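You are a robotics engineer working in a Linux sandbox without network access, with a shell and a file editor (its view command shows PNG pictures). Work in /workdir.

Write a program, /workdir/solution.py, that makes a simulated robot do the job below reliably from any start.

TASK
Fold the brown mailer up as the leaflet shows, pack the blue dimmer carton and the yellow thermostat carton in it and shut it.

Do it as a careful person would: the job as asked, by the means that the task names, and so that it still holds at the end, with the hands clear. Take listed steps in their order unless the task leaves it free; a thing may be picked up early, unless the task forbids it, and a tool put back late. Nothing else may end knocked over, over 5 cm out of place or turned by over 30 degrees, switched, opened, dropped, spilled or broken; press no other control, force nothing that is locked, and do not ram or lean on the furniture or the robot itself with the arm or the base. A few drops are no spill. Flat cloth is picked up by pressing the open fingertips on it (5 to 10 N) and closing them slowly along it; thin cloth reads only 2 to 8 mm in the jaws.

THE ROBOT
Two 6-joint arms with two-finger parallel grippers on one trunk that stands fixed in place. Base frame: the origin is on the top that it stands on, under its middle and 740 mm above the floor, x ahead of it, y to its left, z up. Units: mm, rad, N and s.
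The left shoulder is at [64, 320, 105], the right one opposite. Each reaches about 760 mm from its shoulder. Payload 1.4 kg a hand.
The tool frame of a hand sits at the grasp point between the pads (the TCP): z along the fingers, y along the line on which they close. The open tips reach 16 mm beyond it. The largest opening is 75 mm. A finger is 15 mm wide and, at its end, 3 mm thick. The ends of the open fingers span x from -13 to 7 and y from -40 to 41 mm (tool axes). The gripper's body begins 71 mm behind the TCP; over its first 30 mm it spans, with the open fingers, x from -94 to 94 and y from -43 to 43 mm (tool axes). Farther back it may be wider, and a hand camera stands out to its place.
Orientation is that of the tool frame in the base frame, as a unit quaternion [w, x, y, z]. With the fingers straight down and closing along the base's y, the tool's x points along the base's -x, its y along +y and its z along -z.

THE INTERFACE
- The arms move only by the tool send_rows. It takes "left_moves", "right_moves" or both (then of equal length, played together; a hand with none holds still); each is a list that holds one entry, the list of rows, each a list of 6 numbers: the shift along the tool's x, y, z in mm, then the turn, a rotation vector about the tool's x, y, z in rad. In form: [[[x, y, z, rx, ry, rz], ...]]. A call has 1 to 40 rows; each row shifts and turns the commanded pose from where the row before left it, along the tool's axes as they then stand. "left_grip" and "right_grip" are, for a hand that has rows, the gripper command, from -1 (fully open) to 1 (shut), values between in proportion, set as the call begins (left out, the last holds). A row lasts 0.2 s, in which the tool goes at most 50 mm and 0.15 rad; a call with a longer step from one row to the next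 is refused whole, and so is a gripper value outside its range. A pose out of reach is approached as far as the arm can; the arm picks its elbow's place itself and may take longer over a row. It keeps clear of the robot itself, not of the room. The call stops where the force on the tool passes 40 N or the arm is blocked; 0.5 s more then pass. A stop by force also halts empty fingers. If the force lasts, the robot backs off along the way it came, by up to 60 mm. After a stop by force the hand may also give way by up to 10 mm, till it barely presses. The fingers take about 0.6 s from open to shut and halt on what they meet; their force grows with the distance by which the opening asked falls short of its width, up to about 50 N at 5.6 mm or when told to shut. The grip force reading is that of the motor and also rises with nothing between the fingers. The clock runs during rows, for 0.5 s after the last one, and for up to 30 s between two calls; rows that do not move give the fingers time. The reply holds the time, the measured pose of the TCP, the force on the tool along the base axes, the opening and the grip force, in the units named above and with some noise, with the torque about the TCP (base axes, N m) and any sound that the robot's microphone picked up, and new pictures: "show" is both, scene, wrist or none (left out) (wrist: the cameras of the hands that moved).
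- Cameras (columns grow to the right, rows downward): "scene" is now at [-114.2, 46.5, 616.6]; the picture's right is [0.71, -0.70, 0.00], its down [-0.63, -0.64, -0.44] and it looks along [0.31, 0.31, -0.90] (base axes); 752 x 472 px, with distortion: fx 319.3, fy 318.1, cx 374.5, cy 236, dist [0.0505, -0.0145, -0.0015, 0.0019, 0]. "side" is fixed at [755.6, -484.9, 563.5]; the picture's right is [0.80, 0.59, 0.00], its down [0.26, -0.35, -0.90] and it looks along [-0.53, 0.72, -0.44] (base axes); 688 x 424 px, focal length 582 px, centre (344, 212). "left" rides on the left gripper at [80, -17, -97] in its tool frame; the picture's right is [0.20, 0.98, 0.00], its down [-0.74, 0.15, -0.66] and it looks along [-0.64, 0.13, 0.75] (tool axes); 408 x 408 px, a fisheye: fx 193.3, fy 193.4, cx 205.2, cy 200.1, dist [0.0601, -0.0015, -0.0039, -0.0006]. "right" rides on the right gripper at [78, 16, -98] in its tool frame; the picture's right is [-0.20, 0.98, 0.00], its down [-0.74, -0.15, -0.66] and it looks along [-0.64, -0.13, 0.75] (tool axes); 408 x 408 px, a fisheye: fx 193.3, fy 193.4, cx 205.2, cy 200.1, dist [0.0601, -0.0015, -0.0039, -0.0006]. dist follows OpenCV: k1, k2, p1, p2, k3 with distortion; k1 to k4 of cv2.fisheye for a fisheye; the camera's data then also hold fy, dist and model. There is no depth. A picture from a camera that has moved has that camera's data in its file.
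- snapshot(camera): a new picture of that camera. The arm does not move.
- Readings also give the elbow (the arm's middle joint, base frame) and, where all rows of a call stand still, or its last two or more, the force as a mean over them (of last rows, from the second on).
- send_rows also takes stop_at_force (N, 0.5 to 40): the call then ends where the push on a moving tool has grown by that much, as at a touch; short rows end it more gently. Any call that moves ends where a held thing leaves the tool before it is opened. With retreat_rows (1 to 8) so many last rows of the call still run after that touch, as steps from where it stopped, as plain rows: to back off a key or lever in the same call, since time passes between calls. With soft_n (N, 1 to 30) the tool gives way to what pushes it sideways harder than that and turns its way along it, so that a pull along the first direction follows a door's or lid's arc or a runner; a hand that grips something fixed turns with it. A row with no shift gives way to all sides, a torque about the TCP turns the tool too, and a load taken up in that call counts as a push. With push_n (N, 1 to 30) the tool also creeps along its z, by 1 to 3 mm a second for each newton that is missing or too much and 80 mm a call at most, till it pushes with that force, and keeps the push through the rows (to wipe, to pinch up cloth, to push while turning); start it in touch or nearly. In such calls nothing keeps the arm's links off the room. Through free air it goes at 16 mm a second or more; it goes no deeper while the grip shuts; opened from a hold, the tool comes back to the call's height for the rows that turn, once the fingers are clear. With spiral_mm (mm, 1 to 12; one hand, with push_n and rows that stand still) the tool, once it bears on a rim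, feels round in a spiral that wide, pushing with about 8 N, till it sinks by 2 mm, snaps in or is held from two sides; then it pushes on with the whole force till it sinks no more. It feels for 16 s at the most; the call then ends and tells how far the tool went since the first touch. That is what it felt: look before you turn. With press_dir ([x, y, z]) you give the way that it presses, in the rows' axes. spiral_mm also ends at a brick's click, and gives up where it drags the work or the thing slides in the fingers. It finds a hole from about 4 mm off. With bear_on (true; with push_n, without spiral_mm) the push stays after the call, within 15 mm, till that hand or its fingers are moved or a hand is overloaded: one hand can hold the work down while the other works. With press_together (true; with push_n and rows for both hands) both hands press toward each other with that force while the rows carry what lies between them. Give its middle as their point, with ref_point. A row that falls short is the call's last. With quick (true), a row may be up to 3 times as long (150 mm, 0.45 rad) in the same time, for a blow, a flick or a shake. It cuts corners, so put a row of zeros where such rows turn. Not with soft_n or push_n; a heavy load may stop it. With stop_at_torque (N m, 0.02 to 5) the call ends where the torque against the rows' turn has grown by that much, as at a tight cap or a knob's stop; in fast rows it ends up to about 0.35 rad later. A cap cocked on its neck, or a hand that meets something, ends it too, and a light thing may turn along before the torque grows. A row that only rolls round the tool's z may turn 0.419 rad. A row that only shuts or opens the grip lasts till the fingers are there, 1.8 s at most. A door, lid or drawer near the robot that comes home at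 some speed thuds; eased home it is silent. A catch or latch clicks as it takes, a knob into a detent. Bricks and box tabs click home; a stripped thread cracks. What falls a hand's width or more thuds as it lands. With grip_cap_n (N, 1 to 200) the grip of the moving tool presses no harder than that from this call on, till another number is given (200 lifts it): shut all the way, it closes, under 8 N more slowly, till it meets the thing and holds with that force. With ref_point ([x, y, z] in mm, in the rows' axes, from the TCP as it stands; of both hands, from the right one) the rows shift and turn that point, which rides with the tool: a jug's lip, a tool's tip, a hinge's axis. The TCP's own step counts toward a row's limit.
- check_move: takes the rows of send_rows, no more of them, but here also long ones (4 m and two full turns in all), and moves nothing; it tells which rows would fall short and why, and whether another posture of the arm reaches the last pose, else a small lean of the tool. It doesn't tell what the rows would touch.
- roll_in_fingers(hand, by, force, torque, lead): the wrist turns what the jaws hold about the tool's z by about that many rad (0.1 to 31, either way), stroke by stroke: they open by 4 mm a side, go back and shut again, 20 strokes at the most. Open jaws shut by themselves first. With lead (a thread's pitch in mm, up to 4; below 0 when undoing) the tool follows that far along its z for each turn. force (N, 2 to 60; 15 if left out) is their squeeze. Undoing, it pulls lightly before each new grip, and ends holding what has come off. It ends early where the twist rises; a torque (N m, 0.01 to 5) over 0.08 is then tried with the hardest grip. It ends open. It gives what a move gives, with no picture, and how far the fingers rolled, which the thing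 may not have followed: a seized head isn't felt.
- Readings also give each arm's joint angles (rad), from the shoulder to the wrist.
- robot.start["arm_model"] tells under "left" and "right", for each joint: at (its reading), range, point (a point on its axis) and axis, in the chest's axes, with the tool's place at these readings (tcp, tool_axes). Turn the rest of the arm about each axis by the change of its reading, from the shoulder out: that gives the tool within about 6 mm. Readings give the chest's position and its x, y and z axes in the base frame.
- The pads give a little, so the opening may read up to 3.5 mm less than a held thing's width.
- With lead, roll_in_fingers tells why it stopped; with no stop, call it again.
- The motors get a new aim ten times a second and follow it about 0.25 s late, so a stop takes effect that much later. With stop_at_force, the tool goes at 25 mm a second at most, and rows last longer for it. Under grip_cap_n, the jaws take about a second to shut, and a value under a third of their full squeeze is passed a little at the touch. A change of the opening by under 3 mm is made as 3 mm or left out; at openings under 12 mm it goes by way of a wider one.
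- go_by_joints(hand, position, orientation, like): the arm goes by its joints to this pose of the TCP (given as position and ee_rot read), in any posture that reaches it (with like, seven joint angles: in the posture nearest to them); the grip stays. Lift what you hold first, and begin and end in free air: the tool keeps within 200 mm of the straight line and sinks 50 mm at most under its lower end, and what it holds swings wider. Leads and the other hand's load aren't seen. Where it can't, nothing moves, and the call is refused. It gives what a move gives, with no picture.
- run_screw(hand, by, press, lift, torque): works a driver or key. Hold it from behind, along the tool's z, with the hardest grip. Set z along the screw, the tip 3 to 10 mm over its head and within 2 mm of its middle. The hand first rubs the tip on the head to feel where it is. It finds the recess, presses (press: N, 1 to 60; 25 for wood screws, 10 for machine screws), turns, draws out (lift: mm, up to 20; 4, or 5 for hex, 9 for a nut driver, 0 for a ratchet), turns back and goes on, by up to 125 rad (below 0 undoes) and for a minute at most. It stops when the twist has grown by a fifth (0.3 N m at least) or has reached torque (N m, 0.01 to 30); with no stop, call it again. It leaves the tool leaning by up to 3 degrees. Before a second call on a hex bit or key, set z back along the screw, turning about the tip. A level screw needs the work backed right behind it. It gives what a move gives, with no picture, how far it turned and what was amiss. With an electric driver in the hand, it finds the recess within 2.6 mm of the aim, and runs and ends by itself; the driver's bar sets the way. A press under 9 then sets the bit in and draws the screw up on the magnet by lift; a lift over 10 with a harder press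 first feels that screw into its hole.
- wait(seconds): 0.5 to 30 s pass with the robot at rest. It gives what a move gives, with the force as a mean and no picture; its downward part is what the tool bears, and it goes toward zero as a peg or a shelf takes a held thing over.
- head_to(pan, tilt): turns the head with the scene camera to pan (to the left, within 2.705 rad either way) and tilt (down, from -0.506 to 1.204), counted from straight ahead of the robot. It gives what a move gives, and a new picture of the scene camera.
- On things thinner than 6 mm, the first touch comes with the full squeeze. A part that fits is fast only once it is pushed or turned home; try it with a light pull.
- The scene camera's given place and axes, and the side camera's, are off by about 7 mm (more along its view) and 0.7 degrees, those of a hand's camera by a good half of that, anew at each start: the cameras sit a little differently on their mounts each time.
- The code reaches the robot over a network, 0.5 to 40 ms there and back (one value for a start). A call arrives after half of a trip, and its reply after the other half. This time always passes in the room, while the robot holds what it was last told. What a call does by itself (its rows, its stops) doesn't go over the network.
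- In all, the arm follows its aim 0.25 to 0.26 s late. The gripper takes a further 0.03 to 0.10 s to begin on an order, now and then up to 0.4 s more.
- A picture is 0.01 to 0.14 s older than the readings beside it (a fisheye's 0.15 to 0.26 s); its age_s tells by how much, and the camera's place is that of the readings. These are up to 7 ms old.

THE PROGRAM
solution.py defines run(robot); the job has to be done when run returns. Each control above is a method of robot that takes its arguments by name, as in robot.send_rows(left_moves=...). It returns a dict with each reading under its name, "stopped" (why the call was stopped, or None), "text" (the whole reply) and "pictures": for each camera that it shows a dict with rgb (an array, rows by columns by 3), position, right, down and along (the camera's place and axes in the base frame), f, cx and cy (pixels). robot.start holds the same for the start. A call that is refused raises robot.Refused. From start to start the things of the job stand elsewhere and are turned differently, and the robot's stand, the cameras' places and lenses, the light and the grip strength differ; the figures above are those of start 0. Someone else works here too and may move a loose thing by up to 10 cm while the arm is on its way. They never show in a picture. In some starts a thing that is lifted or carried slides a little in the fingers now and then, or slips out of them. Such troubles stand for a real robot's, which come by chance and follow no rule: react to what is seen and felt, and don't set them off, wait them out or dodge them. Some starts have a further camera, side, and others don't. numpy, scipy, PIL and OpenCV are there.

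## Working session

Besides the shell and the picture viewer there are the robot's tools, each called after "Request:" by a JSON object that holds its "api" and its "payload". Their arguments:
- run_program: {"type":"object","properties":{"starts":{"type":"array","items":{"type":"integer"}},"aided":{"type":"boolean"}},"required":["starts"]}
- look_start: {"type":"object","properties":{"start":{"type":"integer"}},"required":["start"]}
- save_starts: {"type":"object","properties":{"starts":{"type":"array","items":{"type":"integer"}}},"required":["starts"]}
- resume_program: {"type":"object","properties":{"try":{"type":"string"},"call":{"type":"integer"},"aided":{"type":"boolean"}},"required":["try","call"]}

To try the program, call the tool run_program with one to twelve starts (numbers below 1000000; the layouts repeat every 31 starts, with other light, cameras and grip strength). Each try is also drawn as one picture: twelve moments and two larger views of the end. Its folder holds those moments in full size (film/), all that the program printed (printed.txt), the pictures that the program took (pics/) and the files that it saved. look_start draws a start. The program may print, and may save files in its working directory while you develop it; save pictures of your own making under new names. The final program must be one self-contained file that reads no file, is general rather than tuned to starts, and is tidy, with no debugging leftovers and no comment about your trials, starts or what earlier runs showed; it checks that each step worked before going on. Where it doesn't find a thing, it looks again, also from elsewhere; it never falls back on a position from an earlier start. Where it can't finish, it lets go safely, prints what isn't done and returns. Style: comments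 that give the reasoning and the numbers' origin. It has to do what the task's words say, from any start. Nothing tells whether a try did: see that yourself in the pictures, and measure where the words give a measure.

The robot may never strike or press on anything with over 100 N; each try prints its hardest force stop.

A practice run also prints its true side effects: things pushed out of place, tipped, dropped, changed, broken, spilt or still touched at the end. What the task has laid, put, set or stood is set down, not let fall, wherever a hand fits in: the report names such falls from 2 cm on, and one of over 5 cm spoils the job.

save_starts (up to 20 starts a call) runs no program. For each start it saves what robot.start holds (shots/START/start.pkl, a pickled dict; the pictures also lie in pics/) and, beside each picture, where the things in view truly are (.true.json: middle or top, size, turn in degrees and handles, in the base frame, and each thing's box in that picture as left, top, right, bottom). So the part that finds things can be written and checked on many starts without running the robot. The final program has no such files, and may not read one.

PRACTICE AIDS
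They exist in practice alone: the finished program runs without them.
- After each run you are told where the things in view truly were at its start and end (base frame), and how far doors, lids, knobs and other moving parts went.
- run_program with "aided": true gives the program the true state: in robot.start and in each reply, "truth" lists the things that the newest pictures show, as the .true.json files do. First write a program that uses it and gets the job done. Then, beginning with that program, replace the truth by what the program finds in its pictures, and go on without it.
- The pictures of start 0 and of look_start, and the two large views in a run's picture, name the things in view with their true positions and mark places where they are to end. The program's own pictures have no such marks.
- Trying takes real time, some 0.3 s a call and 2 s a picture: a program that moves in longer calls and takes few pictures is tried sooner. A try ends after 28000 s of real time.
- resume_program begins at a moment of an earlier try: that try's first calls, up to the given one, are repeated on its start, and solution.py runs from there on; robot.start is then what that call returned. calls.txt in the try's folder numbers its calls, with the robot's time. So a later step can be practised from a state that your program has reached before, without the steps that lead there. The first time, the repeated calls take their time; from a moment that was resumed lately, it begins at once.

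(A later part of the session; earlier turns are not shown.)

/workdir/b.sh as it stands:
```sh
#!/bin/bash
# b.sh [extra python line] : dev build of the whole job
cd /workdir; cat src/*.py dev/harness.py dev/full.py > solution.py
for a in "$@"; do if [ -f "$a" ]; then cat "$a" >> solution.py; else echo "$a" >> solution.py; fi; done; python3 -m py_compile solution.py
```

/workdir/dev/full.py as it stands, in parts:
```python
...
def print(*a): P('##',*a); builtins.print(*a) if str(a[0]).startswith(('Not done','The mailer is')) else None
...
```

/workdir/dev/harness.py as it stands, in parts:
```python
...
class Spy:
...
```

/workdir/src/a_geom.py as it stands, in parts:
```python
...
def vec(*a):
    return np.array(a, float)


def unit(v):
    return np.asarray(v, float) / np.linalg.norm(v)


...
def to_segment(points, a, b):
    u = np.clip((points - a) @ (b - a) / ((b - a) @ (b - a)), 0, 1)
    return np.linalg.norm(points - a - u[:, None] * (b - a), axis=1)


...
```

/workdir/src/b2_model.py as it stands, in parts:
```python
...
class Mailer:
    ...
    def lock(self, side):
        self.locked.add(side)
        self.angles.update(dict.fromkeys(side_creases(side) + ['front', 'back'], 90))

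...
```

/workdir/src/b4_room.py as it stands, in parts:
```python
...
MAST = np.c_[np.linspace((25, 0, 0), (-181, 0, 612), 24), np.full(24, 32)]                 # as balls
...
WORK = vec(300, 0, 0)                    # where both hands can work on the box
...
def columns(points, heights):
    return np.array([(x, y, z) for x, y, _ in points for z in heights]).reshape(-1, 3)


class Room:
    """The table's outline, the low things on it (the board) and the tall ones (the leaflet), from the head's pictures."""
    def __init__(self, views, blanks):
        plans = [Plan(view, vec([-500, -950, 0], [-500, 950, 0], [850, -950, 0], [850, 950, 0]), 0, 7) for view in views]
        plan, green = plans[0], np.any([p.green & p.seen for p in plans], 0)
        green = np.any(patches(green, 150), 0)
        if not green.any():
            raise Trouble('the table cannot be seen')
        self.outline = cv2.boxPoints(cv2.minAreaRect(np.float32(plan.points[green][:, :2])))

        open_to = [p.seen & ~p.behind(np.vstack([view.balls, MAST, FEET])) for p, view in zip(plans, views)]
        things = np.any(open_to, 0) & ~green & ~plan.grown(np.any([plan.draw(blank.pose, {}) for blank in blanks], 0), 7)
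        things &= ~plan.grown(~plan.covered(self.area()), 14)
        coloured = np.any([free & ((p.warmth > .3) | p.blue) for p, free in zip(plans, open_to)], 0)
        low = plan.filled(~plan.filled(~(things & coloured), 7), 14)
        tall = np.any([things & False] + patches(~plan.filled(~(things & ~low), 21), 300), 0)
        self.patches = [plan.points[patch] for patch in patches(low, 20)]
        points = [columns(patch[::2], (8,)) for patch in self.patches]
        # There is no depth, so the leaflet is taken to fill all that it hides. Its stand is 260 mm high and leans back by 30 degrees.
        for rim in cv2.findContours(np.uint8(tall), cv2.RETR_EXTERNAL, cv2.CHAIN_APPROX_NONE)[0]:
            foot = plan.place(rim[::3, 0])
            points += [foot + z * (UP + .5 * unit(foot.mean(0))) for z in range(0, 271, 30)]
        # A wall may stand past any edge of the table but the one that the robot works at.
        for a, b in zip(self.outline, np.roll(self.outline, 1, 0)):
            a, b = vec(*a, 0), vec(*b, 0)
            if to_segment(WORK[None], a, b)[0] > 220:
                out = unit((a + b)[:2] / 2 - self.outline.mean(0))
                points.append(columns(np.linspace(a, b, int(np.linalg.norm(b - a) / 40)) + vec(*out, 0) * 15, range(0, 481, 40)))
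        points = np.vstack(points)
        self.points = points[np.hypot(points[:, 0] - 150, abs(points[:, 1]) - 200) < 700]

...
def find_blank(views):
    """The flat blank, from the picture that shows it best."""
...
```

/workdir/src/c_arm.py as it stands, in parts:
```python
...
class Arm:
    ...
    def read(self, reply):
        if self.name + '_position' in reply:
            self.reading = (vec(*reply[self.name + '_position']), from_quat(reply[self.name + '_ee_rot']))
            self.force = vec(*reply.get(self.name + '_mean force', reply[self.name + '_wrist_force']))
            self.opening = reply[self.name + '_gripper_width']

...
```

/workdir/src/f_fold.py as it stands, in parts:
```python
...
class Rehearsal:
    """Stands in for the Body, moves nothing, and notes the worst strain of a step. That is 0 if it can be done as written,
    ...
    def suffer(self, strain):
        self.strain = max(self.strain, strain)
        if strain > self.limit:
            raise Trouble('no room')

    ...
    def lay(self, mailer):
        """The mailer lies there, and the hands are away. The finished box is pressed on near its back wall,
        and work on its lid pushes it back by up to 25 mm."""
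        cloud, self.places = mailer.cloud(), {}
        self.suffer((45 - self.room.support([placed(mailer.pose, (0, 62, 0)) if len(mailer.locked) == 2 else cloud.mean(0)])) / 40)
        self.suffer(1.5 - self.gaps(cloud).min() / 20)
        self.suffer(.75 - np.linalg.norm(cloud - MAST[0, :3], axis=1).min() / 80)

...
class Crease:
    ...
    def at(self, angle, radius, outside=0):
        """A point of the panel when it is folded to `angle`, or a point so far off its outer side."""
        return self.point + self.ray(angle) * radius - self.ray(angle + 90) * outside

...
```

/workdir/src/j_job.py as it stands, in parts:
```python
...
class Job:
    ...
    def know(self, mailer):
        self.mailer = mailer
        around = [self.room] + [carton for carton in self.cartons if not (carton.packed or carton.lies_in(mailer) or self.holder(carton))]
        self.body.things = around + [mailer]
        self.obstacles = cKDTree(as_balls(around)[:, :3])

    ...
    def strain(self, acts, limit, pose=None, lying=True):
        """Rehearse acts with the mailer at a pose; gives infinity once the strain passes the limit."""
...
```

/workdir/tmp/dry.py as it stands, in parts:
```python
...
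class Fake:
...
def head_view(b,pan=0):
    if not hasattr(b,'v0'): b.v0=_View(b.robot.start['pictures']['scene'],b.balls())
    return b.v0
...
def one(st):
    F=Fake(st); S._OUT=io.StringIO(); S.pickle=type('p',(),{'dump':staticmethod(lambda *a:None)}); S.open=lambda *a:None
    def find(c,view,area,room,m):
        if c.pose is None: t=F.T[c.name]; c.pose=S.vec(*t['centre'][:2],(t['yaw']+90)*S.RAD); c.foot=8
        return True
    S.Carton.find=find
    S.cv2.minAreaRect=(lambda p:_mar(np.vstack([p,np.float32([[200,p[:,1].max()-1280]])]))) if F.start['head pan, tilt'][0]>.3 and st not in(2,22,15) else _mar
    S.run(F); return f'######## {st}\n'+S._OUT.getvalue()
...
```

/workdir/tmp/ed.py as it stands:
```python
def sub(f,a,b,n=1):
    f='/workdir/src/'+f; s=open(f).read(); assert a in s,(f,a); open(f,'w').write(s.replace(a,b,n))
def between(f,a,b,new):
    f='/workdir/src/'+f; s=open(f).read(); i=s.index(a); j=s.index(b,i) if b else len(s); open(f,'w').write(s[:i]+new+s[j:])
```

```bash
cd /workdir/tmp; cat > q.py <<'E'
import sys,os; os.environ['W']='1'; sys.argv=sys.argv[:2]
exec(open('/workdir/tmp/dry.py').read().split("def one(st)")[0])
import builtins
st=int(sys.argv[1]); F=Fake(st); S._OUT=sys.stdout; spy=S.Spy(F); job=S.Job(spy); v=job.body.head_view(); M=S.find_blank([v]); job.room=S.Room([v],[M])
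for c in job.cartons: t=F.T[c.name]; c.pose=S.vec(*t['centre'][:2],(t['yaw']+90)*S.RAD); c.foot=8
job.know(M); np.set_printoptions(precision=0,suppress=True)
_g=S.Rehearsal.gaps
def gaps(s,p):
    d,i=s.obstacles.query(p); k=d.argmin(); S.NEAR=(p[k],s.obstacles.data[i[k]]); return _g(s,p)
S.Rehearsal.gaps=gaps
_s2=S.Rehearsal.suffer
def test(acts,*poses):
    for p in poses:
        S.NEAR=None; c=job.strain(acts,9,S.vec(p[0],p[1],p[2]*S.RAD)); w=S.WHY; job.strain(acts,w[0]-.02,S.vec(p[0],p[1],p[2]*S.RAD)); print(p,w,S.NEAR if 'gaps' in w[2] else '')
exec(sys.stdin.read())
E
python3 q.py 2 <<'E'
test([S.raise_back_wall,S.raise_front_wall],(285,240,196),(285,260,180),(240,200,170),(200,0,180),(200,60,196),(200,-60,-16),(200,0,0),(200,100,-16),(240,240,-30),(230,0,225),(230,0,-45))
job.mailer.lock(1);job.mailer.lock(-1)
test([S.fold_lid_flaps],(295,0,-90),(260,0,-90),(230,0,-90),(260,-30,-90))
E
```

```text
wall 00:17:19
(285, 240, 196) (1.64, 'move', 'lean / (12 * RAD))', 'right', 'raise_back_wall', 1448, '[287. 196. 188.]') 
(285, 260, 180) (2.46, 'move', 'lean / (12 * RAD))', 'right', 'raise_back_wall', 1448, '[275. 217. 188.]') 
(240, 200, 170) (2.67, 'move', '1 - (self.gaps(balls[:', 'right', 'take_edge', 1383, '[179. -86.  30.]') (array([ -84., -407.,  278.]), array([ -74., -400.,  280.]))
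(200, 0, 180) (inf, 'move', 'lean / (12 * RAD))', 'right', 'take_edge', 1385, '[ 190. -247.   64.]') 
(200, 60, 196) (inf, 'move', 'lean / (12 * RAD))', 'right', 'raise_front_wall', 1473, '[114.   4. -42.]') 
(200, -60, -16) (inf, 'move', 'lean / (12 * RAD))', 'left', 'raise_front_wall', 1473, '[114.  -4. -42.]') 
(200, 0, 0) (inf, 'move', 'lean / (12 * RAD))', 'left', 'take_edge', 1385, '[190. 233. 106.]') 
(200, 100, -16) (2.22, 'move', '1 - (self.gaps(balls[:', 'left', 'raise_back_wall', 1448, '[228. 235. 171.]') (array([-64., 279., 325.]), array([-78., 265., 320.]))
(240, 240, -30) (inf, 'move', 'lean / (12 * RAD))', 'left', 'take_edge', 1385, '[355. 459.  64.]') 
(230, 0, 225) (2.56, 'move', '1 - (self.gaps(balls[:', 'left', 'raise_front_wall', 1479, '[193. 110.  55.]') (array([-74., 461., 236.]), array([-79., 473., 240.]))
(230, 0, -45) (2.48, 'move', '1 - (self.gaps(balls[:', 'right', 'raise_front_wall', 1476, '[209. -94.  57.]') (array([ -71., -456.,  246.]), array([ -74., -442.,  240.]))
(295, 0, -90) (2.7, 'move', '1 - (self.gaps(balls[:', 'left', 'fold_wings', 1764, '[305. 150. 135.]') (array([-68., 304., 324.]), array([-78., 307., 320.]))
(260, 0, -90) (2.56, 'move', '1 - (self.gaps(balls[:', 'left', 'fold_wings', 1764, '[257. 126. 140.]') (array([-70., 467., 231.]), array([-79., 473., 240.]))
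(230, 0, -90) (2.62, 'move', '1 - (self.gaps(balls[:', 'right', 'crease_tuck', 1750, '[ 268. -100.  190.]') (array([ -84., -317.,  311.]), array([ -75., -317.,  320.]))
(260, -30, -90) (inf, 'move', 'lean / (12 * RAD))', 'right', 'crease_tuck', 1750, '[ 298. -130.  190.]') 
```

```bash
cd /workdir; python3 - <<'E'
import sys; sys.path.insert(0,'/workdir/tmp')
from ed import *
sub('b4_room.py',"# A wall may stand past any edge of the table but the one that the robot works at.","# A wall may stand past any edge of the table, but for one that the robot works at or that its mast leans out over.")
sub('b4_room.py',"if to_segment(WORK[None], a, b)[0] > 220:","if to_segment(np.array([WORK, MAST[12, :3] * (1, 1, 0)]), a, b).min() > 220 or False:")
sub('b4_room.py',"if to_segment(np.array([WORK, MAST[12, :3] * (1, 1, 0)]), a, b).min() > 220 or False:","if (to_segment(np.array([WORK, -100 * unit(WORK)]), a, b) > (220, 80)).all():")
E
./b.sh; time (W=1 python3 tmp/dry.py 2 22 | grep -v "^The mailer\|ideal" | uniq -c | cut -c5-170 | head -70); cd tmp;  python3 q.py 22 <<'E'
test([S.raise_back_wall,S.raise_front_wall],(285,200,196),(255,160,180),(240,200,170),(200,0,180),(200,60,196),(200,-60,-16),(200,0,0),(200,100,-16),(240,240,-30),(230,0,225),(230,0,-45))
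E
```

```text
  1 ######## 2
  1 wall 00:17:36
  1    plan raise the back wall: here inf -> [195.  35. -16.] 0.86 cpu5
  1       why (0.62, 'lay', '.75 - np.linalg.norm(c', '', 'strain', 1999, '')
  1    stroke from [139.  -7. 263.]
  1    stroke from [ 84.  -7. 263.]
  1    plan raise the back wall: here 0.99 cpu9
  1       why (0.68, 'lay', '.75 - np.linalg.norm(c', '', 'strain', 1999, '')
  1    plan raise the front wall: here 0.88 -> [195.  95. -16.] 0.60 cpu10
  1    stroke from [184.  30. 338.]
  1    plan fold the right ears in: here inf -> [ 295.    0. -100.] 0.38 cpu12
  1    carry to [295.   0. 260.] left -1 0
  1    plan fold the left ears in: here 1.34 -> [295.   0. -90.] 0.30 cpu13
  1    carry to [295.   0. 270.] left -1 45
  1    plan crease the right side wall: here 0.65 -> [295.  20. -90.] 0.35 cpu14
  1    carry to [295.  20. 270.] left -1 45
  1 ## The mailer is folded, packed and shut.
  1 calls 368 t 843.4000000000008 cpu 19 00:17:56
  1 ######## 22
  1 wall 00:17:36
  1    plan raise the back wall: here inf -> [255.   5. 206.] 1.35 cpu16
  1       why (1.17, 'lay', '1.5 - self.gaps(cloud)', '', 'strain', 1999, '')
  1    stroke from [163. 119. 256.]
  1    stroke from [148. 179. 233.]
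  1    stroke from [177. 131. 225.]
  1    stroke from [193. 106. 221.]
  1    stroke from [227.  50. 213.]
  1    plan raise the back wall: here 1.43 cpu33
  1       why (1.17, 'lay', '1.5 - self.gaps(cloud)', '', 'strain', 1999, '')
  1    plan raise the front wall: here 0.65 cpu34
  1       why (0.4, 'lay', '.75 - np.linalg.norm(c', '', 'strain', 1999, '')
  1    plan fold the right ears in: here inf -> [ 340.  140. -100.] 0.75 cpu36
  1    carry to [340. 140. 260.] left -1 45
  1    plan fold the left ears in: here 1.04 cpu40
  1       why (0.59, 'move', 'lean / (12 * RAD))', 'left', 'fold_ears', 1561, '[455. 292.  35.]')
  1    plan crease the right side wall: here 1.49 -> [280. 140. -70.] 0.82 cpu44
  1    carry to [280. 140. 290.] left -1 45
  1    plan crease the left side wall: here inf -> [295.  80. -90.] 0.50 cpu45
  1    carry to [295.  80. 270.] left -1 45
  1    plan roll the right side wall over: here 1.11 -> [340.  80. -90.] 0.53 cpu47
  1    carry to [340.  80. 270.] left -1 45
  1    plan roll the left side wall over: here 0.53 -> [280.  20. -90.] 0.36 cpu48
  1    carry to [280.  20. 270.] left -1 45
  1    plan fold the wings and the tuck: here inf -> [310.  20. -90.] 0.38 cpu50
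  1       why (0.31, 'move', '1 - (self.gaps(balls[:', 'right', 'fold_wings', 1764, '[ 307. -106.  140.]')
  1    carry to [310.  20. 270.] left -1 45
  1 ## The mailer is folded, packed and shut.
  1 calls 401 t 880.9000000000003 cpu 52 00:18:29
wall 00:18:29
(285, 200, 196) (1.42, 'lay', '1.5 - self.gaps(cloud)', '', 'strain', 1999, '') (array([515., 208.,   2.]), array([515., 208.,   0.]))
(255, 160, 180) (2.24, 'move', 'lean / (12 * RAD))', 'right', 'raise_back_wall', 1448, '[245. 117. 188.]') 
(240, 200, 170) (2.33, 'move', '1 - (self.gaps(balls[:', 'right', 'raise_back_wall', 1450, '[180. -85. 125.]') (array([ -54., -467.,  248.]), array([ -38., -462.,  240.]))
(200, 0, 180) (inf, 'move', 'lean / (12 * RAD))', 'right', 'take_edge', 1385, '[ 190. -247.   64.]') 
(200, 60, 196) (inf, 'move', 'lean / (12 * RAD))', 'right', 'raise_front_wall', 1473, '[114.   4. -42.]') 
(200, -60, -16) (inf, 'move', 'lean / (12 * RAD))', 'left', 'raise_front_wall', 1473, '[114.  -4. -42.]') 
(200, 0, 0) (inf, 'move', 'lean / (12 * RAD))', 'left', 'take_edge', 1385, '[190. 233. 106.]') 
(200, 100, -16) (1.71, 'move', 'lean / (12 * RAD))', 'left', 'raise_back_wall', 1450, '[253. 323. 206.]') 
(240, 240, -30) (inf, 'move', 'lean / (12 * RAD))', 'left', 'take_edge', 1385, '[355. 459.  64.]') 
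(230, 0, 225) (1.6, 'move', 'lean / (12 * RAD))', 'left', 'raise_back_wall', 1461, '[128. 145.  68.]') 
(230, 0, -45) (2.76, 'move', '1 - (self.gaps(balls[:', 'right', 'raise_back_wall', 1459, '[208. -96.  19.]') (array([ -35., -453.,  278.]), array([ -38., -462.,  280.]))
real	0m53.167s
user	1m11.610s
sys	0m0.613s
```

```bash
cd /workdir; python3 - <<'E'
import sys; sys.path.insert(0,'/workdir/tmp')
from ed import *
sub('b4_room.py',"columns(patch[::2], (8,))","columns(patch[::2], (5,))")
sub('f_fold.py',"self.suffer(1.5 - self.gaps(cloud).min() / 20)","self.suffer(2.2 - self.gaps(cloud).min() / 12)")
E
./b.sh; time (W=1 python3 tmp/dry.py 22 3 0 11 25 2 | grep -v "^The mailer\|ideal\|wall 0\|carry to" | uniq -c | cut -c5-150 | head -90)
```

```text
  1 ######## 22
  1    plan raise the back wall: here inf -> [240.  95.  -6.] 1.65 cpu20
  1       why (1.32, 'move', '1 - (self.gaps(balls[:', 'right', 'raise_back_wall', 1454, '[257. -19. -35.]')
  1    stroke from [163. 119. 256.]
  1    stroke from [176. 149. 346.]
  1    plan raise the back wall: here 1.73 cpu39
  1       why (1.41, 'move', '1 - (self.gaps(balls[:', 'right', 'raise_back_wall', 1454, '[251. -17. -36.]')
  1    plan raise the front wall: here 0.83 cpu40
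  1       why (0.5, 'lay', '2.2 - self.gaps(cloud)', '', 'strain', 1999, '')
  1    plan fold the right ears in: here inf -> [ 340.  140. -100.] 0.75 cpu43
  1    plan fold the left ears in: here 1.04 cpu48
  1       why (0.59, 'move', 'lean / (12 * RAD))', 'left', 'fold_ears', 1561, '[455. 292.  35.]')
  1    plan crease the right side wall: here 1.49 -> [280. 140. -70.] 0.82 cpu51
  1    plan crease the left side wall: here inf -> [295.  80. -90.] 0.50 cpu53
  1    plan roll the right side wall over: here 1.11 -> [340.  80. -90.] 0.53 cpu54
  1    plan roll the left side wall over: here 0.53 -> [280.  20. -90.] 0.36 cpu55
  1    plan fold the wings and the tuck: here inf -> [310.  20. -90.] 0.38 cpu58
  1       why (0.31, 'move', '1 - (self.gaps(balls[:', 'right', 'fold_wings', 1764, '[ 307. -106.  140.]')
  1 ## The mailer is folded, packed and shut.
  1 calls 380 t 853.2000000000005 cpu 60 00:20:12
  1 ######## 3
  1    plan raise the back wall: here inf -> [315. -35. 186.] 0.47 cpu4
  1    stroke from [196. -88. 121.]
  1    plan raise the back wall: here 0.50 cpu5
  1    plan raise the front wall: here 0.50 cpu6
  1    plan fold the left ears in: here inf -> [295. -80. -90.] 0.50 cpu7
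  1    plan fold the right ears in: here inf -> [ 325.    0. -110.] 0.54 cpu8
  1    plan crease the left side wall: here 1.51 -> [340. -80. -90.] 0.53 cpu10
  1    plan crease the right side wall: here 0.53 -> [295.   0. -90.] 0.30 cpu10
  1    plan roll the left side wall over: here 1.23 -> [ 310.    0. -100.] 0.42 cpu12
  1    plan roll the right side wall over: here 0.63 -> [295.   0. -90.] 0.30 cpu12
  1 ## The mailer is folded, packed and shut.
  1 calls 374 t 860.0000000000006 cpu 16 00:19:13
  1 ######## 0
  1    plan raise the back wall: here inf -> [255.  35. -16.] 0.39 cpu18
  1    stroke from [185. 162.  80.]
  1    stroke from [210. 119.  53.]
  1    stroke from [237.  66.  14.]
  2       why (0.33, 'lay', '.75 - np.linalg.norm(c', '', 'strain', 1999, '')
  1    plan fold the left ears in: here inf -> [280. -20. -90.] 0.38 cpu23
  1       why (0.32, 'lay', '(45 - self.room.suppor', '', 'strain', 1999, '')
  1    plan fold the right ears in: here 1.54 -> [265.  40. -80.] 0.51 cpu24
  1    plan crease the left side wall: here inf -> [280.   0. -90.] 0.37 cpu25
  3       why (0.33, 'lay', '(45 - self.room.suppor', '', 'strain', 1999, '')
  1    plan pack the blue dimmer carton: here 1.49 -> [235. -20. -90.] 0.47 cpu28
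  2       why (0.31, 'lay', '(45 - self.room.suppor', '', 'strain', 1999, '')
  1    plan fold the wings and the tuck: here inf -> [250.  20. -80.] 0.90 cpu35
  1       why (0.69, 'lay', '(45 - self.room.suppor', '', 'strain', 1999, '')
  1    plan lower the lid: here 0.90 -> [235.   0. -90.] 0.47 cpu36
  1       why (0.32, 'lay', '(45 - self.room.suppor', '', 'strain', 1999, '')
  1 ## The mailer is folded, packed and shut.
  1 calls 390 t 894.0 cpu 22 00:19:39
  1 ######## 11
  1    plan raise the back wall: here inf -> [270.  35. -16.] 0.37 cpu40
  1    stroke from [234. 211.  95.]
  1    stroke from [258. 130.  51.]
  2       why (0.36, 'lay', '.75 - np.linalg.norm(c', '', 'strain', 1999, '')
  1    plan fold the right ears in: here inf -> [295.  20. -80.] 0.43 cpu44
  1    plan fold the left ears in: here 1.55 -> [295. -20. -90.] 0.35 cpu45
  1    plan crease the right side wall: here 0.84 -> [295.   0. -90.] 0.30 cpu45
  1    plan pack the blue dimmer carton: here 1.41 -> [250.   0. -90.] 0.41 cpu48
  1    plan fold the wings and the tuck: here inf -> [265.  20. -80.] 0.81 cpu54
  1       why (0.64, 'lay', '(45 - self.room.suppor', '', 'strain', 1999, '')
  1    plan lower the lid: here 0.81 -> [250.  40. -90.] 0.45 cpu55
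  1 ## The mailer is folded, packed and shut.
  1 calls 382 t 860.4000000000011 cpu 19 00:20:00
  1 ######## 25
  1    plan raise the back wall: here inf -> [270.  35. -16.] 0.36 cpu58
  1    stroke from [222. 164.  89.]
  1    stroke from [256.  81.  30.]
  2       why (0.33, 'lay', '.75 - np.linalg.norm(c', '', 'strain', 1999, '')
  1    plan fold the left ears in: here inf -> [295.   0. -90.] 0.33 cpu61
  5       why (0.33, 'lay', '(45 - self.room.suppor', '', 'strain', 1999, '')
  1    plan pack the blue dimmer carton: here 1.45 -> [250.   0. -90.] 0.44 cpu66
  2       why (0.33, 'lay', '(45 - self.room.suppor', '', 'strain', 1999, '')
  1    plan fold the wings and the tuck: here 1.64 -> [250.  20. -80.] 0.74 cpu71
  1       why (0.54, 'move', '1 - (self.gaps(balls[:', 'left', 'fold_wings', 1764, '[234. 169. 135.]')
  1    plan lower the lid: here 0.52 cpu72
  1       why (0.32, 'lay', '(45 - self.room.suppor', '', 'strain', 1999, '')
  1 ## The mailer is folded, packed and shut.
  1 calls 362 t 831.2000000000006 cpu 16 00:20:17
  1 ######## 2
  1    plan raise the back wall: here inf -> [195.  35. -16.] 0.86 cpu66
  1       why (0.62, 'lay', '.75 - np.linalg.norm(c', '', 'strain', 1999, '')
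  1    stroke from [139.  -7. 263.]
  1    stroke from [ 84.  -7. 263.]
  1    plan raise the back wall: here 0.99 cpu70
  1       why (0.68, 'lay', '.75 - np.linalg.norm(c', '', 'strain', 1999, '')
  1    plan raise the front wall: here 0.88 -> [195.  95. -16.] 0.60 cpu71
  1    stroke from [184.  30. 338.]
real	1m41.193s
user	2m34.456s
sys	0m0.815s
```

```bash
cd /workdir; ./b.sh; wc -l src/*.py solution.py; cat b.sh; cat o.sh; ls runs 2>/dev/null | tail -5; ls
```

```text
   245 src/a_geom.py
   102 src/b2_model.py
   190 src/b3_see.py
   122 src/b4_room.py
   119 src/b_flat.py
   284 src/c_arm.py
    80 src/d_cal.py
    64 src/e_drag.py
   290 src/f_fold.py
   161 src/g_side.py
    44 src/h_pack.py
   142 src/i_lid.py
   389 src/j_job.py
  2323 solution.py
  4555 total
#!/bin/bash
# b.sh [extra python line] : dev build of the whole job
cd /workdir; cat src/*.py dev/harness.py dev/full.py > solution.py
for a in "$@"; do if [ -f "$a" ]; then cat "$a" >> solution.py; else echo "$a" >> solution.py; fi; done; python3 -m py_compile solution.py
#!/bin/bash
cd /workdir; d=$(ls -d runs/${1:-}* | tail -1); echo "== $d"; cat $d/out.txt | sed -E 's/ (l|r)(be|fe|iw|ow|wt)=-?[0-9]+//g' | cut -c1-${W:-200}
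080_start3
080_start8
081_start3
082_start1
083_start1
__pycache__
b.sh
dev
o.sh
pics
runs
shots
solution.py
src
start0
tmp
```

Request:
{"api": "run_program", "payload": {"starts": [0,8,2,22,15,3,11,25,4,5,6,7], "aided": true}}

```text
start 0: the program ran to its end; ended at 1106 s after 477 calls; force stops 0; side effects: none; picture: runs/084_start0/film.png
truly, at the start (base frame, mm): brown mailer middle [206.0, 159.0, 2.0], turned 79.0 degrees; blue dimmer carton middle [198.0, 539.0, 19.0], turned -170.0 degrees; brown mailer inside top [202.0, 159.0, 3.0], turned 79.0 degrees; yellow thermostat carton middle [213.0, 451.0, 17.0], turned -170.0 degrees; order board middle [205.0, 497.0, 4.0], turned -170.0 degrees; brown mailer right inner wall middle [244.0, 349.0, 2.0], turned to 0.0 degrees (shut 90.0, open 0.0); brown mailer right lid wing middle [50.0, 298.0, 2.0], turned to 0.0 degrees (shut 90.0, open 0.0); brown mailer right back ear middle [141.0, 290.0, 2.0], turned to 0.0 degrees (shut 90.0, open 0.0); brown mailer right wall top middle [238.0, 315.0, 2.0], turned to 0.0 degrees (shut 90.0, open 0.0); brown mailer left front ear middle [270.0, 27.0, 2.0], turned to -0.0 degrees (shut 90.0, open 0.0); brown mailer left inner wall middle [167.0, -32.0, 2.0], turned to 0.0 degrees (shut 90.0, open 0.0); brown mailer right outer wall middle [231.0, 281.0, 2.0], turned to -0.0 degrees (shut 90.0, open 0.0); brown mailer left wall top middle [174.0, 2.0, 2.0], turned to 0.0 degrees (shut 90.0, open 0.0); brown mailer left outer wall middle [181.0, 36.0, 2.0], turned to -0.0 degrees (shut 90.0, open 0.0); brown mailer right front ear middle [316.0, 255.0, 2.0], turned to -0.0 degrees (shut 90.0, open 0.0); brown mailer lid middle [30.0,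 194.0, 2.0], turned to -0.0 degrees (shut 90.0, open 0.0)
truly, at the end (base frame, mm): brown mailer middle [303.0, 44.0, 2.0], turned -100.0 degrees; blue dimmer carton middle [198.0, 539.0, 19.0], turned -170.0 degrees; brown mailer inside top [307.0, 43.0, 3.0], turned -100.0 degrees; yellow thermostat carton middle [213.0, 451.0, 17.0], turned -170.0 degrees; order board middle [205.0, 497.0, 4.0], turned -170.0 degrees; brown mailer left front ear middle [286.0, 138.0, 32.0], turned to 89.5 degrees (shut 90.0, open 0.0); brown mailer left wall top middle [318.0, 133.0, 65.0], turned to 81.5 degrees (shut 90.0, open 0.0); brown mailer left outer wall middle [319.0, 136.0, 33.0], turned to 89.6 degrees (shut 90.0, open 0.0); brown mailer left inner wall middle [317.0, 129.0, 35.0], turned to 97.7 degrees (shut 90.0, open 0.0); brown mailer left lid wing middle [384.0, 137.0, 123.0], turned to -0.4 degrees (shut 90.0, open 0.0); brown mailer left back ear middle [351.0, 127.0, 33.0], turned to 89.5 degrees (shut 90.0, open 0.0); brown mailer right wall top middle [280.0, -87.0, 54.0], turned to 32.9 degrees (shut 90.0, open 0.0); brown mailer right outer wall middle [283.0, -67.0, 26.0], turned to 51.4 degrees (shut 90.0, open 0.0); brown mailer right inner wall middle [285.0, -59.0, 68.0], turned to 76.3 degrees (shut 90.0, open 0.0); brown mailer right lid wing middle [348.0, -71.0, 123.0], turned to -0.5 degrees (shut 90.0, open 0.0); brown mailer front wall middle [244.0, 54.0, 33.0], turned to 89.9 degrees (shut 90.0, open 0.0)
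truly, parts that move: brown mailer right inner wall turns from 90 (shut) to 0 (open) degrees: 0 at the start, 0 to 137.7 on the way, 76.3 at the end; brown mailer right lid wing turns from 90 (shut) to 0 (open) degrees: 0 at the start, -1.5 to 8.5 on the way, -0.5 at the end; brown mailer right back ear turns from 90 (shut) to 0 (open) degrees: 0 at the start, -72 to 144.1 on the way, 85.4 at the end; brown mailer right wall top turns from 90 (shut) to 0 (open) degrees: 0 at the start, -0.1 to 72.4 on the way, 32.9 at the end; brown mailer left front ear turns from 90 (shut) to 0 (open) degrees: -0 at the start, -70 to 154 on the way, 89.5 at the end; brown mailer left inner wall turns from 90 (shut) to 0 (open) degrees: 0 at the start, 0 to 110.5 on the way, 97.7 at the end; brown mailer right outer wall turns from 90 (shut) to 0 (open) degrees: -0 at the start, -0.1 to 90.5 on the way, 51.4 at the end; brown mailer left wall top turns from 90 (shut) to 0 (open) degrees: 0 at the start, 0 to 98.5 on the way, 81.5 at the end
Not done: fold the right ears in; roll the right side wall over; pack the blue dimmer carton; pack the yellow thermostat carton; fold the wings and the tuck; lower the lid; tuck the lid in; press the lid shut

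start 8: the program ran to its end; ended at 1110 s after 462 calls; force stops 0; side effects: none; picture: runs/084_start8/film.png
truly, at the start (base frame, mm): brown mailer middle [219.0, 135.0, 2.0], turned 94.0 degrees; blue dimmer carton middle [252.0, 468.0, 19.0], turned 48.0 degrees; brown mailer inside top [215.0, 135.0, 3.0], turned 94.0 degrees; yellow thermostat carton middle [185.0, 528.0, 17.0], turned 48.0 degrees; order board middle [220.0, 497.0, 4.0], turned 48.0 degrees; brown mailer left inner wall middle [233.0, -59.0, 2.0], turned to 0.0 degrees (shut 90.0, open 0.0); brown mailer left wall top middle [230.0, -25.0, 2.0], turned to 0.0 degrees (shut 90.0, open 0.0); brown mailer left front ear middle [316.0, 25.0, 2.0], turned to -0.0 degrees (shut 90.0, open 0.0); brown mailer left outer wall middle [228.0, 10.0, 2.0], turned to -0.0 degrees (shut 90.0, open 0.0); brown mailer right inner wall middle [205.0, 328.0, 2.0], turned to 0.0 degrees (shut 90.0, open 0.0); brown mailer right wall top middle [207.0, 294.0, 2.0], turned to 0.0 degrees (shut 90.0, open 0.0); brown mailer left back ear middle [138.0, 12.0, 2.0], turned to 0.0 degrees (shut 90.0, open 0.0); brown mailer right back ear middle [122.0, 244.0, 2.0], turned to 0.0 degrees (shut 90.0, open 0.0); brown mailer right outer wall middle [210.0, 259.0, 2.0], turned to -0.0 degrees (shut 90.0, open 0.0)
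truly, at the end (base frame, mm): brown mailer middle [305.0, 5.0, 2.0], turned -90.0 degrees; blue dimmer carton middle [308.0, -22.0, 14.0], turned 0.0 degrees; brown mailer inside top [309.0, 5.0, 3.0], turned -90.0 degrees; yellow thermostat carton middle [312.0, 41.0, 12.0], turned -1.0 degrees; order board middle [226.0, 507.0, 4.0], turned 48.0 degrees; brown mailer left wall top middle [305.0, 95.0, 65.0], turned to 87.9 degrees (shut 90.0, open 0.0); brown mailer left front ear middle [272.0, 95.0, 32.0], turned to 89.5 degrees (shut 90.0, open 0.0); brown mailer left outer wall middle [305.0, 98.0, 33.0], turned to 89.6 degrees (shut 90.0, open 0.0); brown mailer left inner wall middle [305.0, 91.0, 34.0], turned to 91.4 degrees (shut 90.0, open 0.0); brown mailer right wall top middle [306.0, -85.0, 65.0], turned to 82.3 degrees (shut 90.0, open 0.0); brown mailer right outer wall middle [306.0, -89.0, 33.0], turned to 89.6 degrees (shut 90.0, open 0.0); brown mailer left back ear middle [337.0, 95.0, 31.0], turned to 89.5 degrees (shut 90.0, open 0.0); brown mailer left lid wing middle [306.0, 83.0, 39.0], turned to 100.9 degrees (shut 90.0, open 0.0); brown mailer right inner wall middle [306.0, -81.0, 34.0], turned to 97.0 degrees (shut 90.0, open 0.0); brown mailer right back ear middle [338.0, -85.0, 31.0], turned to 89.5 degrees (shut 90.0, open 0.0); brown mailer right lid wing middle [306.0, -72.0, 39.0], turned to 103.1 degrees (shut 90.0, open 0.0)
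truly, parts that move: brown mailer left inner wall turns from 90 (shut) to 0 (open) degrees: 0 at the start, 0 to 109.7 on the way, 91.4 at the end; brown mailer left wall top turns from 90 (shut) to 0 (open) degrees: 0 at the start, -0.1 to 96.2 on the way, 87.9 at the end; brown mailer left front ear turns from 90 (shut) to 0 (open) degrees: -0 at the start, -70.4 to 152.3 on the way, 89.5 at the end; brown mailer left outer wall turns from 90 (shut) to 0 (open) degrees: -0 at the start, -0 to 90.2 on the way, 89.6 at the end; brown mailer right inner wall turns from 90 (shut) to 0 (open) degrees: 0 at the start, 0 to 108 on the way, 97 at the end; brown mailer right wall top turns from 90 (shut) to 0 (open) degrees: 0 at the start, 0 to 99.4 on the way, 82.3 at the end; brown mailer left back ear turns from 90 (shut) to 0 (open) degrees: 0 at the start, -74 to 154.1 on the way, 89.5 at the end; brown mailer right back ear turns from 90 (shut) to 0 (open) degrees: 0 at the start, -74 to 143.8 on the way, 89.5 at the end
The mailer is folded, packed and shut.

start 2: the program ran to its end; ended at 579 s after 252 calls; force stops 1, the hardest at 40 N; side effects: none; picture: runs/084_start2/film.png
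truly, at the start (base frame, mm): brown mailer middle [145.0, -9.0, 2.0], turned -97.0 degrees; blue dimmer carton middle [310.0, -353.0, 19.0], turned 162.0 degrees; brown mailer inside top [149.0, -9.0, 3.0], turned -97.0 degrees; yellow thermostat carton middle [282.0, -438.0, 17.0], turned 162.0 degrees; order board middle [297.0, -394.0, 4.0], turned 162.0 degrees; brown mailer left lid wing middle [336.0, 75.0, 2.0], turned to 0.0 degrees (shut 90.0, open 0.0); brown mailer left back ear middle [247.0, 96.0, 2.0], turned to 0.0 degrees (shut 90.0, open 0.0); brown mailer left inner wall middle [168.0, 184.0, 2.0], turned to 0.0 degrees (shut 90.0, open 0.0); brown mailer left wall top middle [164.0, 150.0, 2.0], turned to 0.0 degrees (shut 90.0, open 0.0); brown mailer left outer wall middle [160.0, 115.0, 2.0], turned to -0.0 degrees (shut 90.0, open 0.0); mailer leaflet middle [540.0, -6.0, 133.0], turned -98.0 degrees; left module board middle [338.0, 262.0, -217.0], turned -90.0 degrees; white switch module middle [288.0, 378.0, -200.0], turned -90.0 degrees; brown mailer lid middle [324.0, -30.0, 2.0], turned to -0.0 degrees (shut 90.0, open 0.0); brown mailer tuck flap middle [408.0, -39.0, 2.0], turned to -0.0 degrees (shut 90.0, open 0.0); brown mailer right inner wall middle [123.0, -202.0, 2.0], turned to 0.0 degrees (shut 90.0, open 0.0)
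truly, at the end (base frame, mm): brown mailer middle [207.0, -1.0, 2.0], turned -21.0 degrees; blue dimmer carton middle [310.0, -353.0, 19.0], turned 162.0 degrees; brown mailer inside top [208.0, 3.0, 3.0], turned -21.0 degrees; yellow thermostat carton middle [282.0, -438.0, 17.0], turned 162.0 degrees; order board middle [297.0, -394.0, 4.0], turned 162.0 degrees; brown mailer tuck flap middle [292.0, 227.0, 93.0], turned to 1.4 degrees (shut 90.0, open 0.0); brown mailer left lid wing middle [167.0, 193.0, 55.0], turned to 0.2 degrees (shut 90.0, open 0.0); brown mailer lid middle [266.0, 156.0, 55.0], turned to 0.2 degrees (shut 90.0, open 0.0); brown mailer right front ear middle [285.0, -122.0, 16.0], turned to 0.1 degrees (shut 90.0, open 0.0); brown mailer left back ear middle [128.0, 121.0, 15.0], turned to 0.1 degrees (shut 90.0, open 0.0); brown mailer right lid wing middle [364.0, 119.0, 55.0], turned to 0.4 degrees (shut 90.0, open 0.0); white switch module middle [288.0, 378.0, -200.0], turned -90.0 degrees; brown mailer back wall middle [237.0, 81.0, 15.0], turned to 26.1 degrees (shut 90.0, open 0.0); brown mailer front wall middle [176.0, -81.0, 17.0], turned to 29.6 degrees (shut 90.0, open 0.0); brown mailer right wall top middle [356.0, -57.0, 2.0], turned to -0.1 degrees (shut 90.0, open 0.0); brown mailer right inner wall middle [388.0, -69.0, 2.0], turned to -0.0 degrees (shut 90.0, open 0.0)
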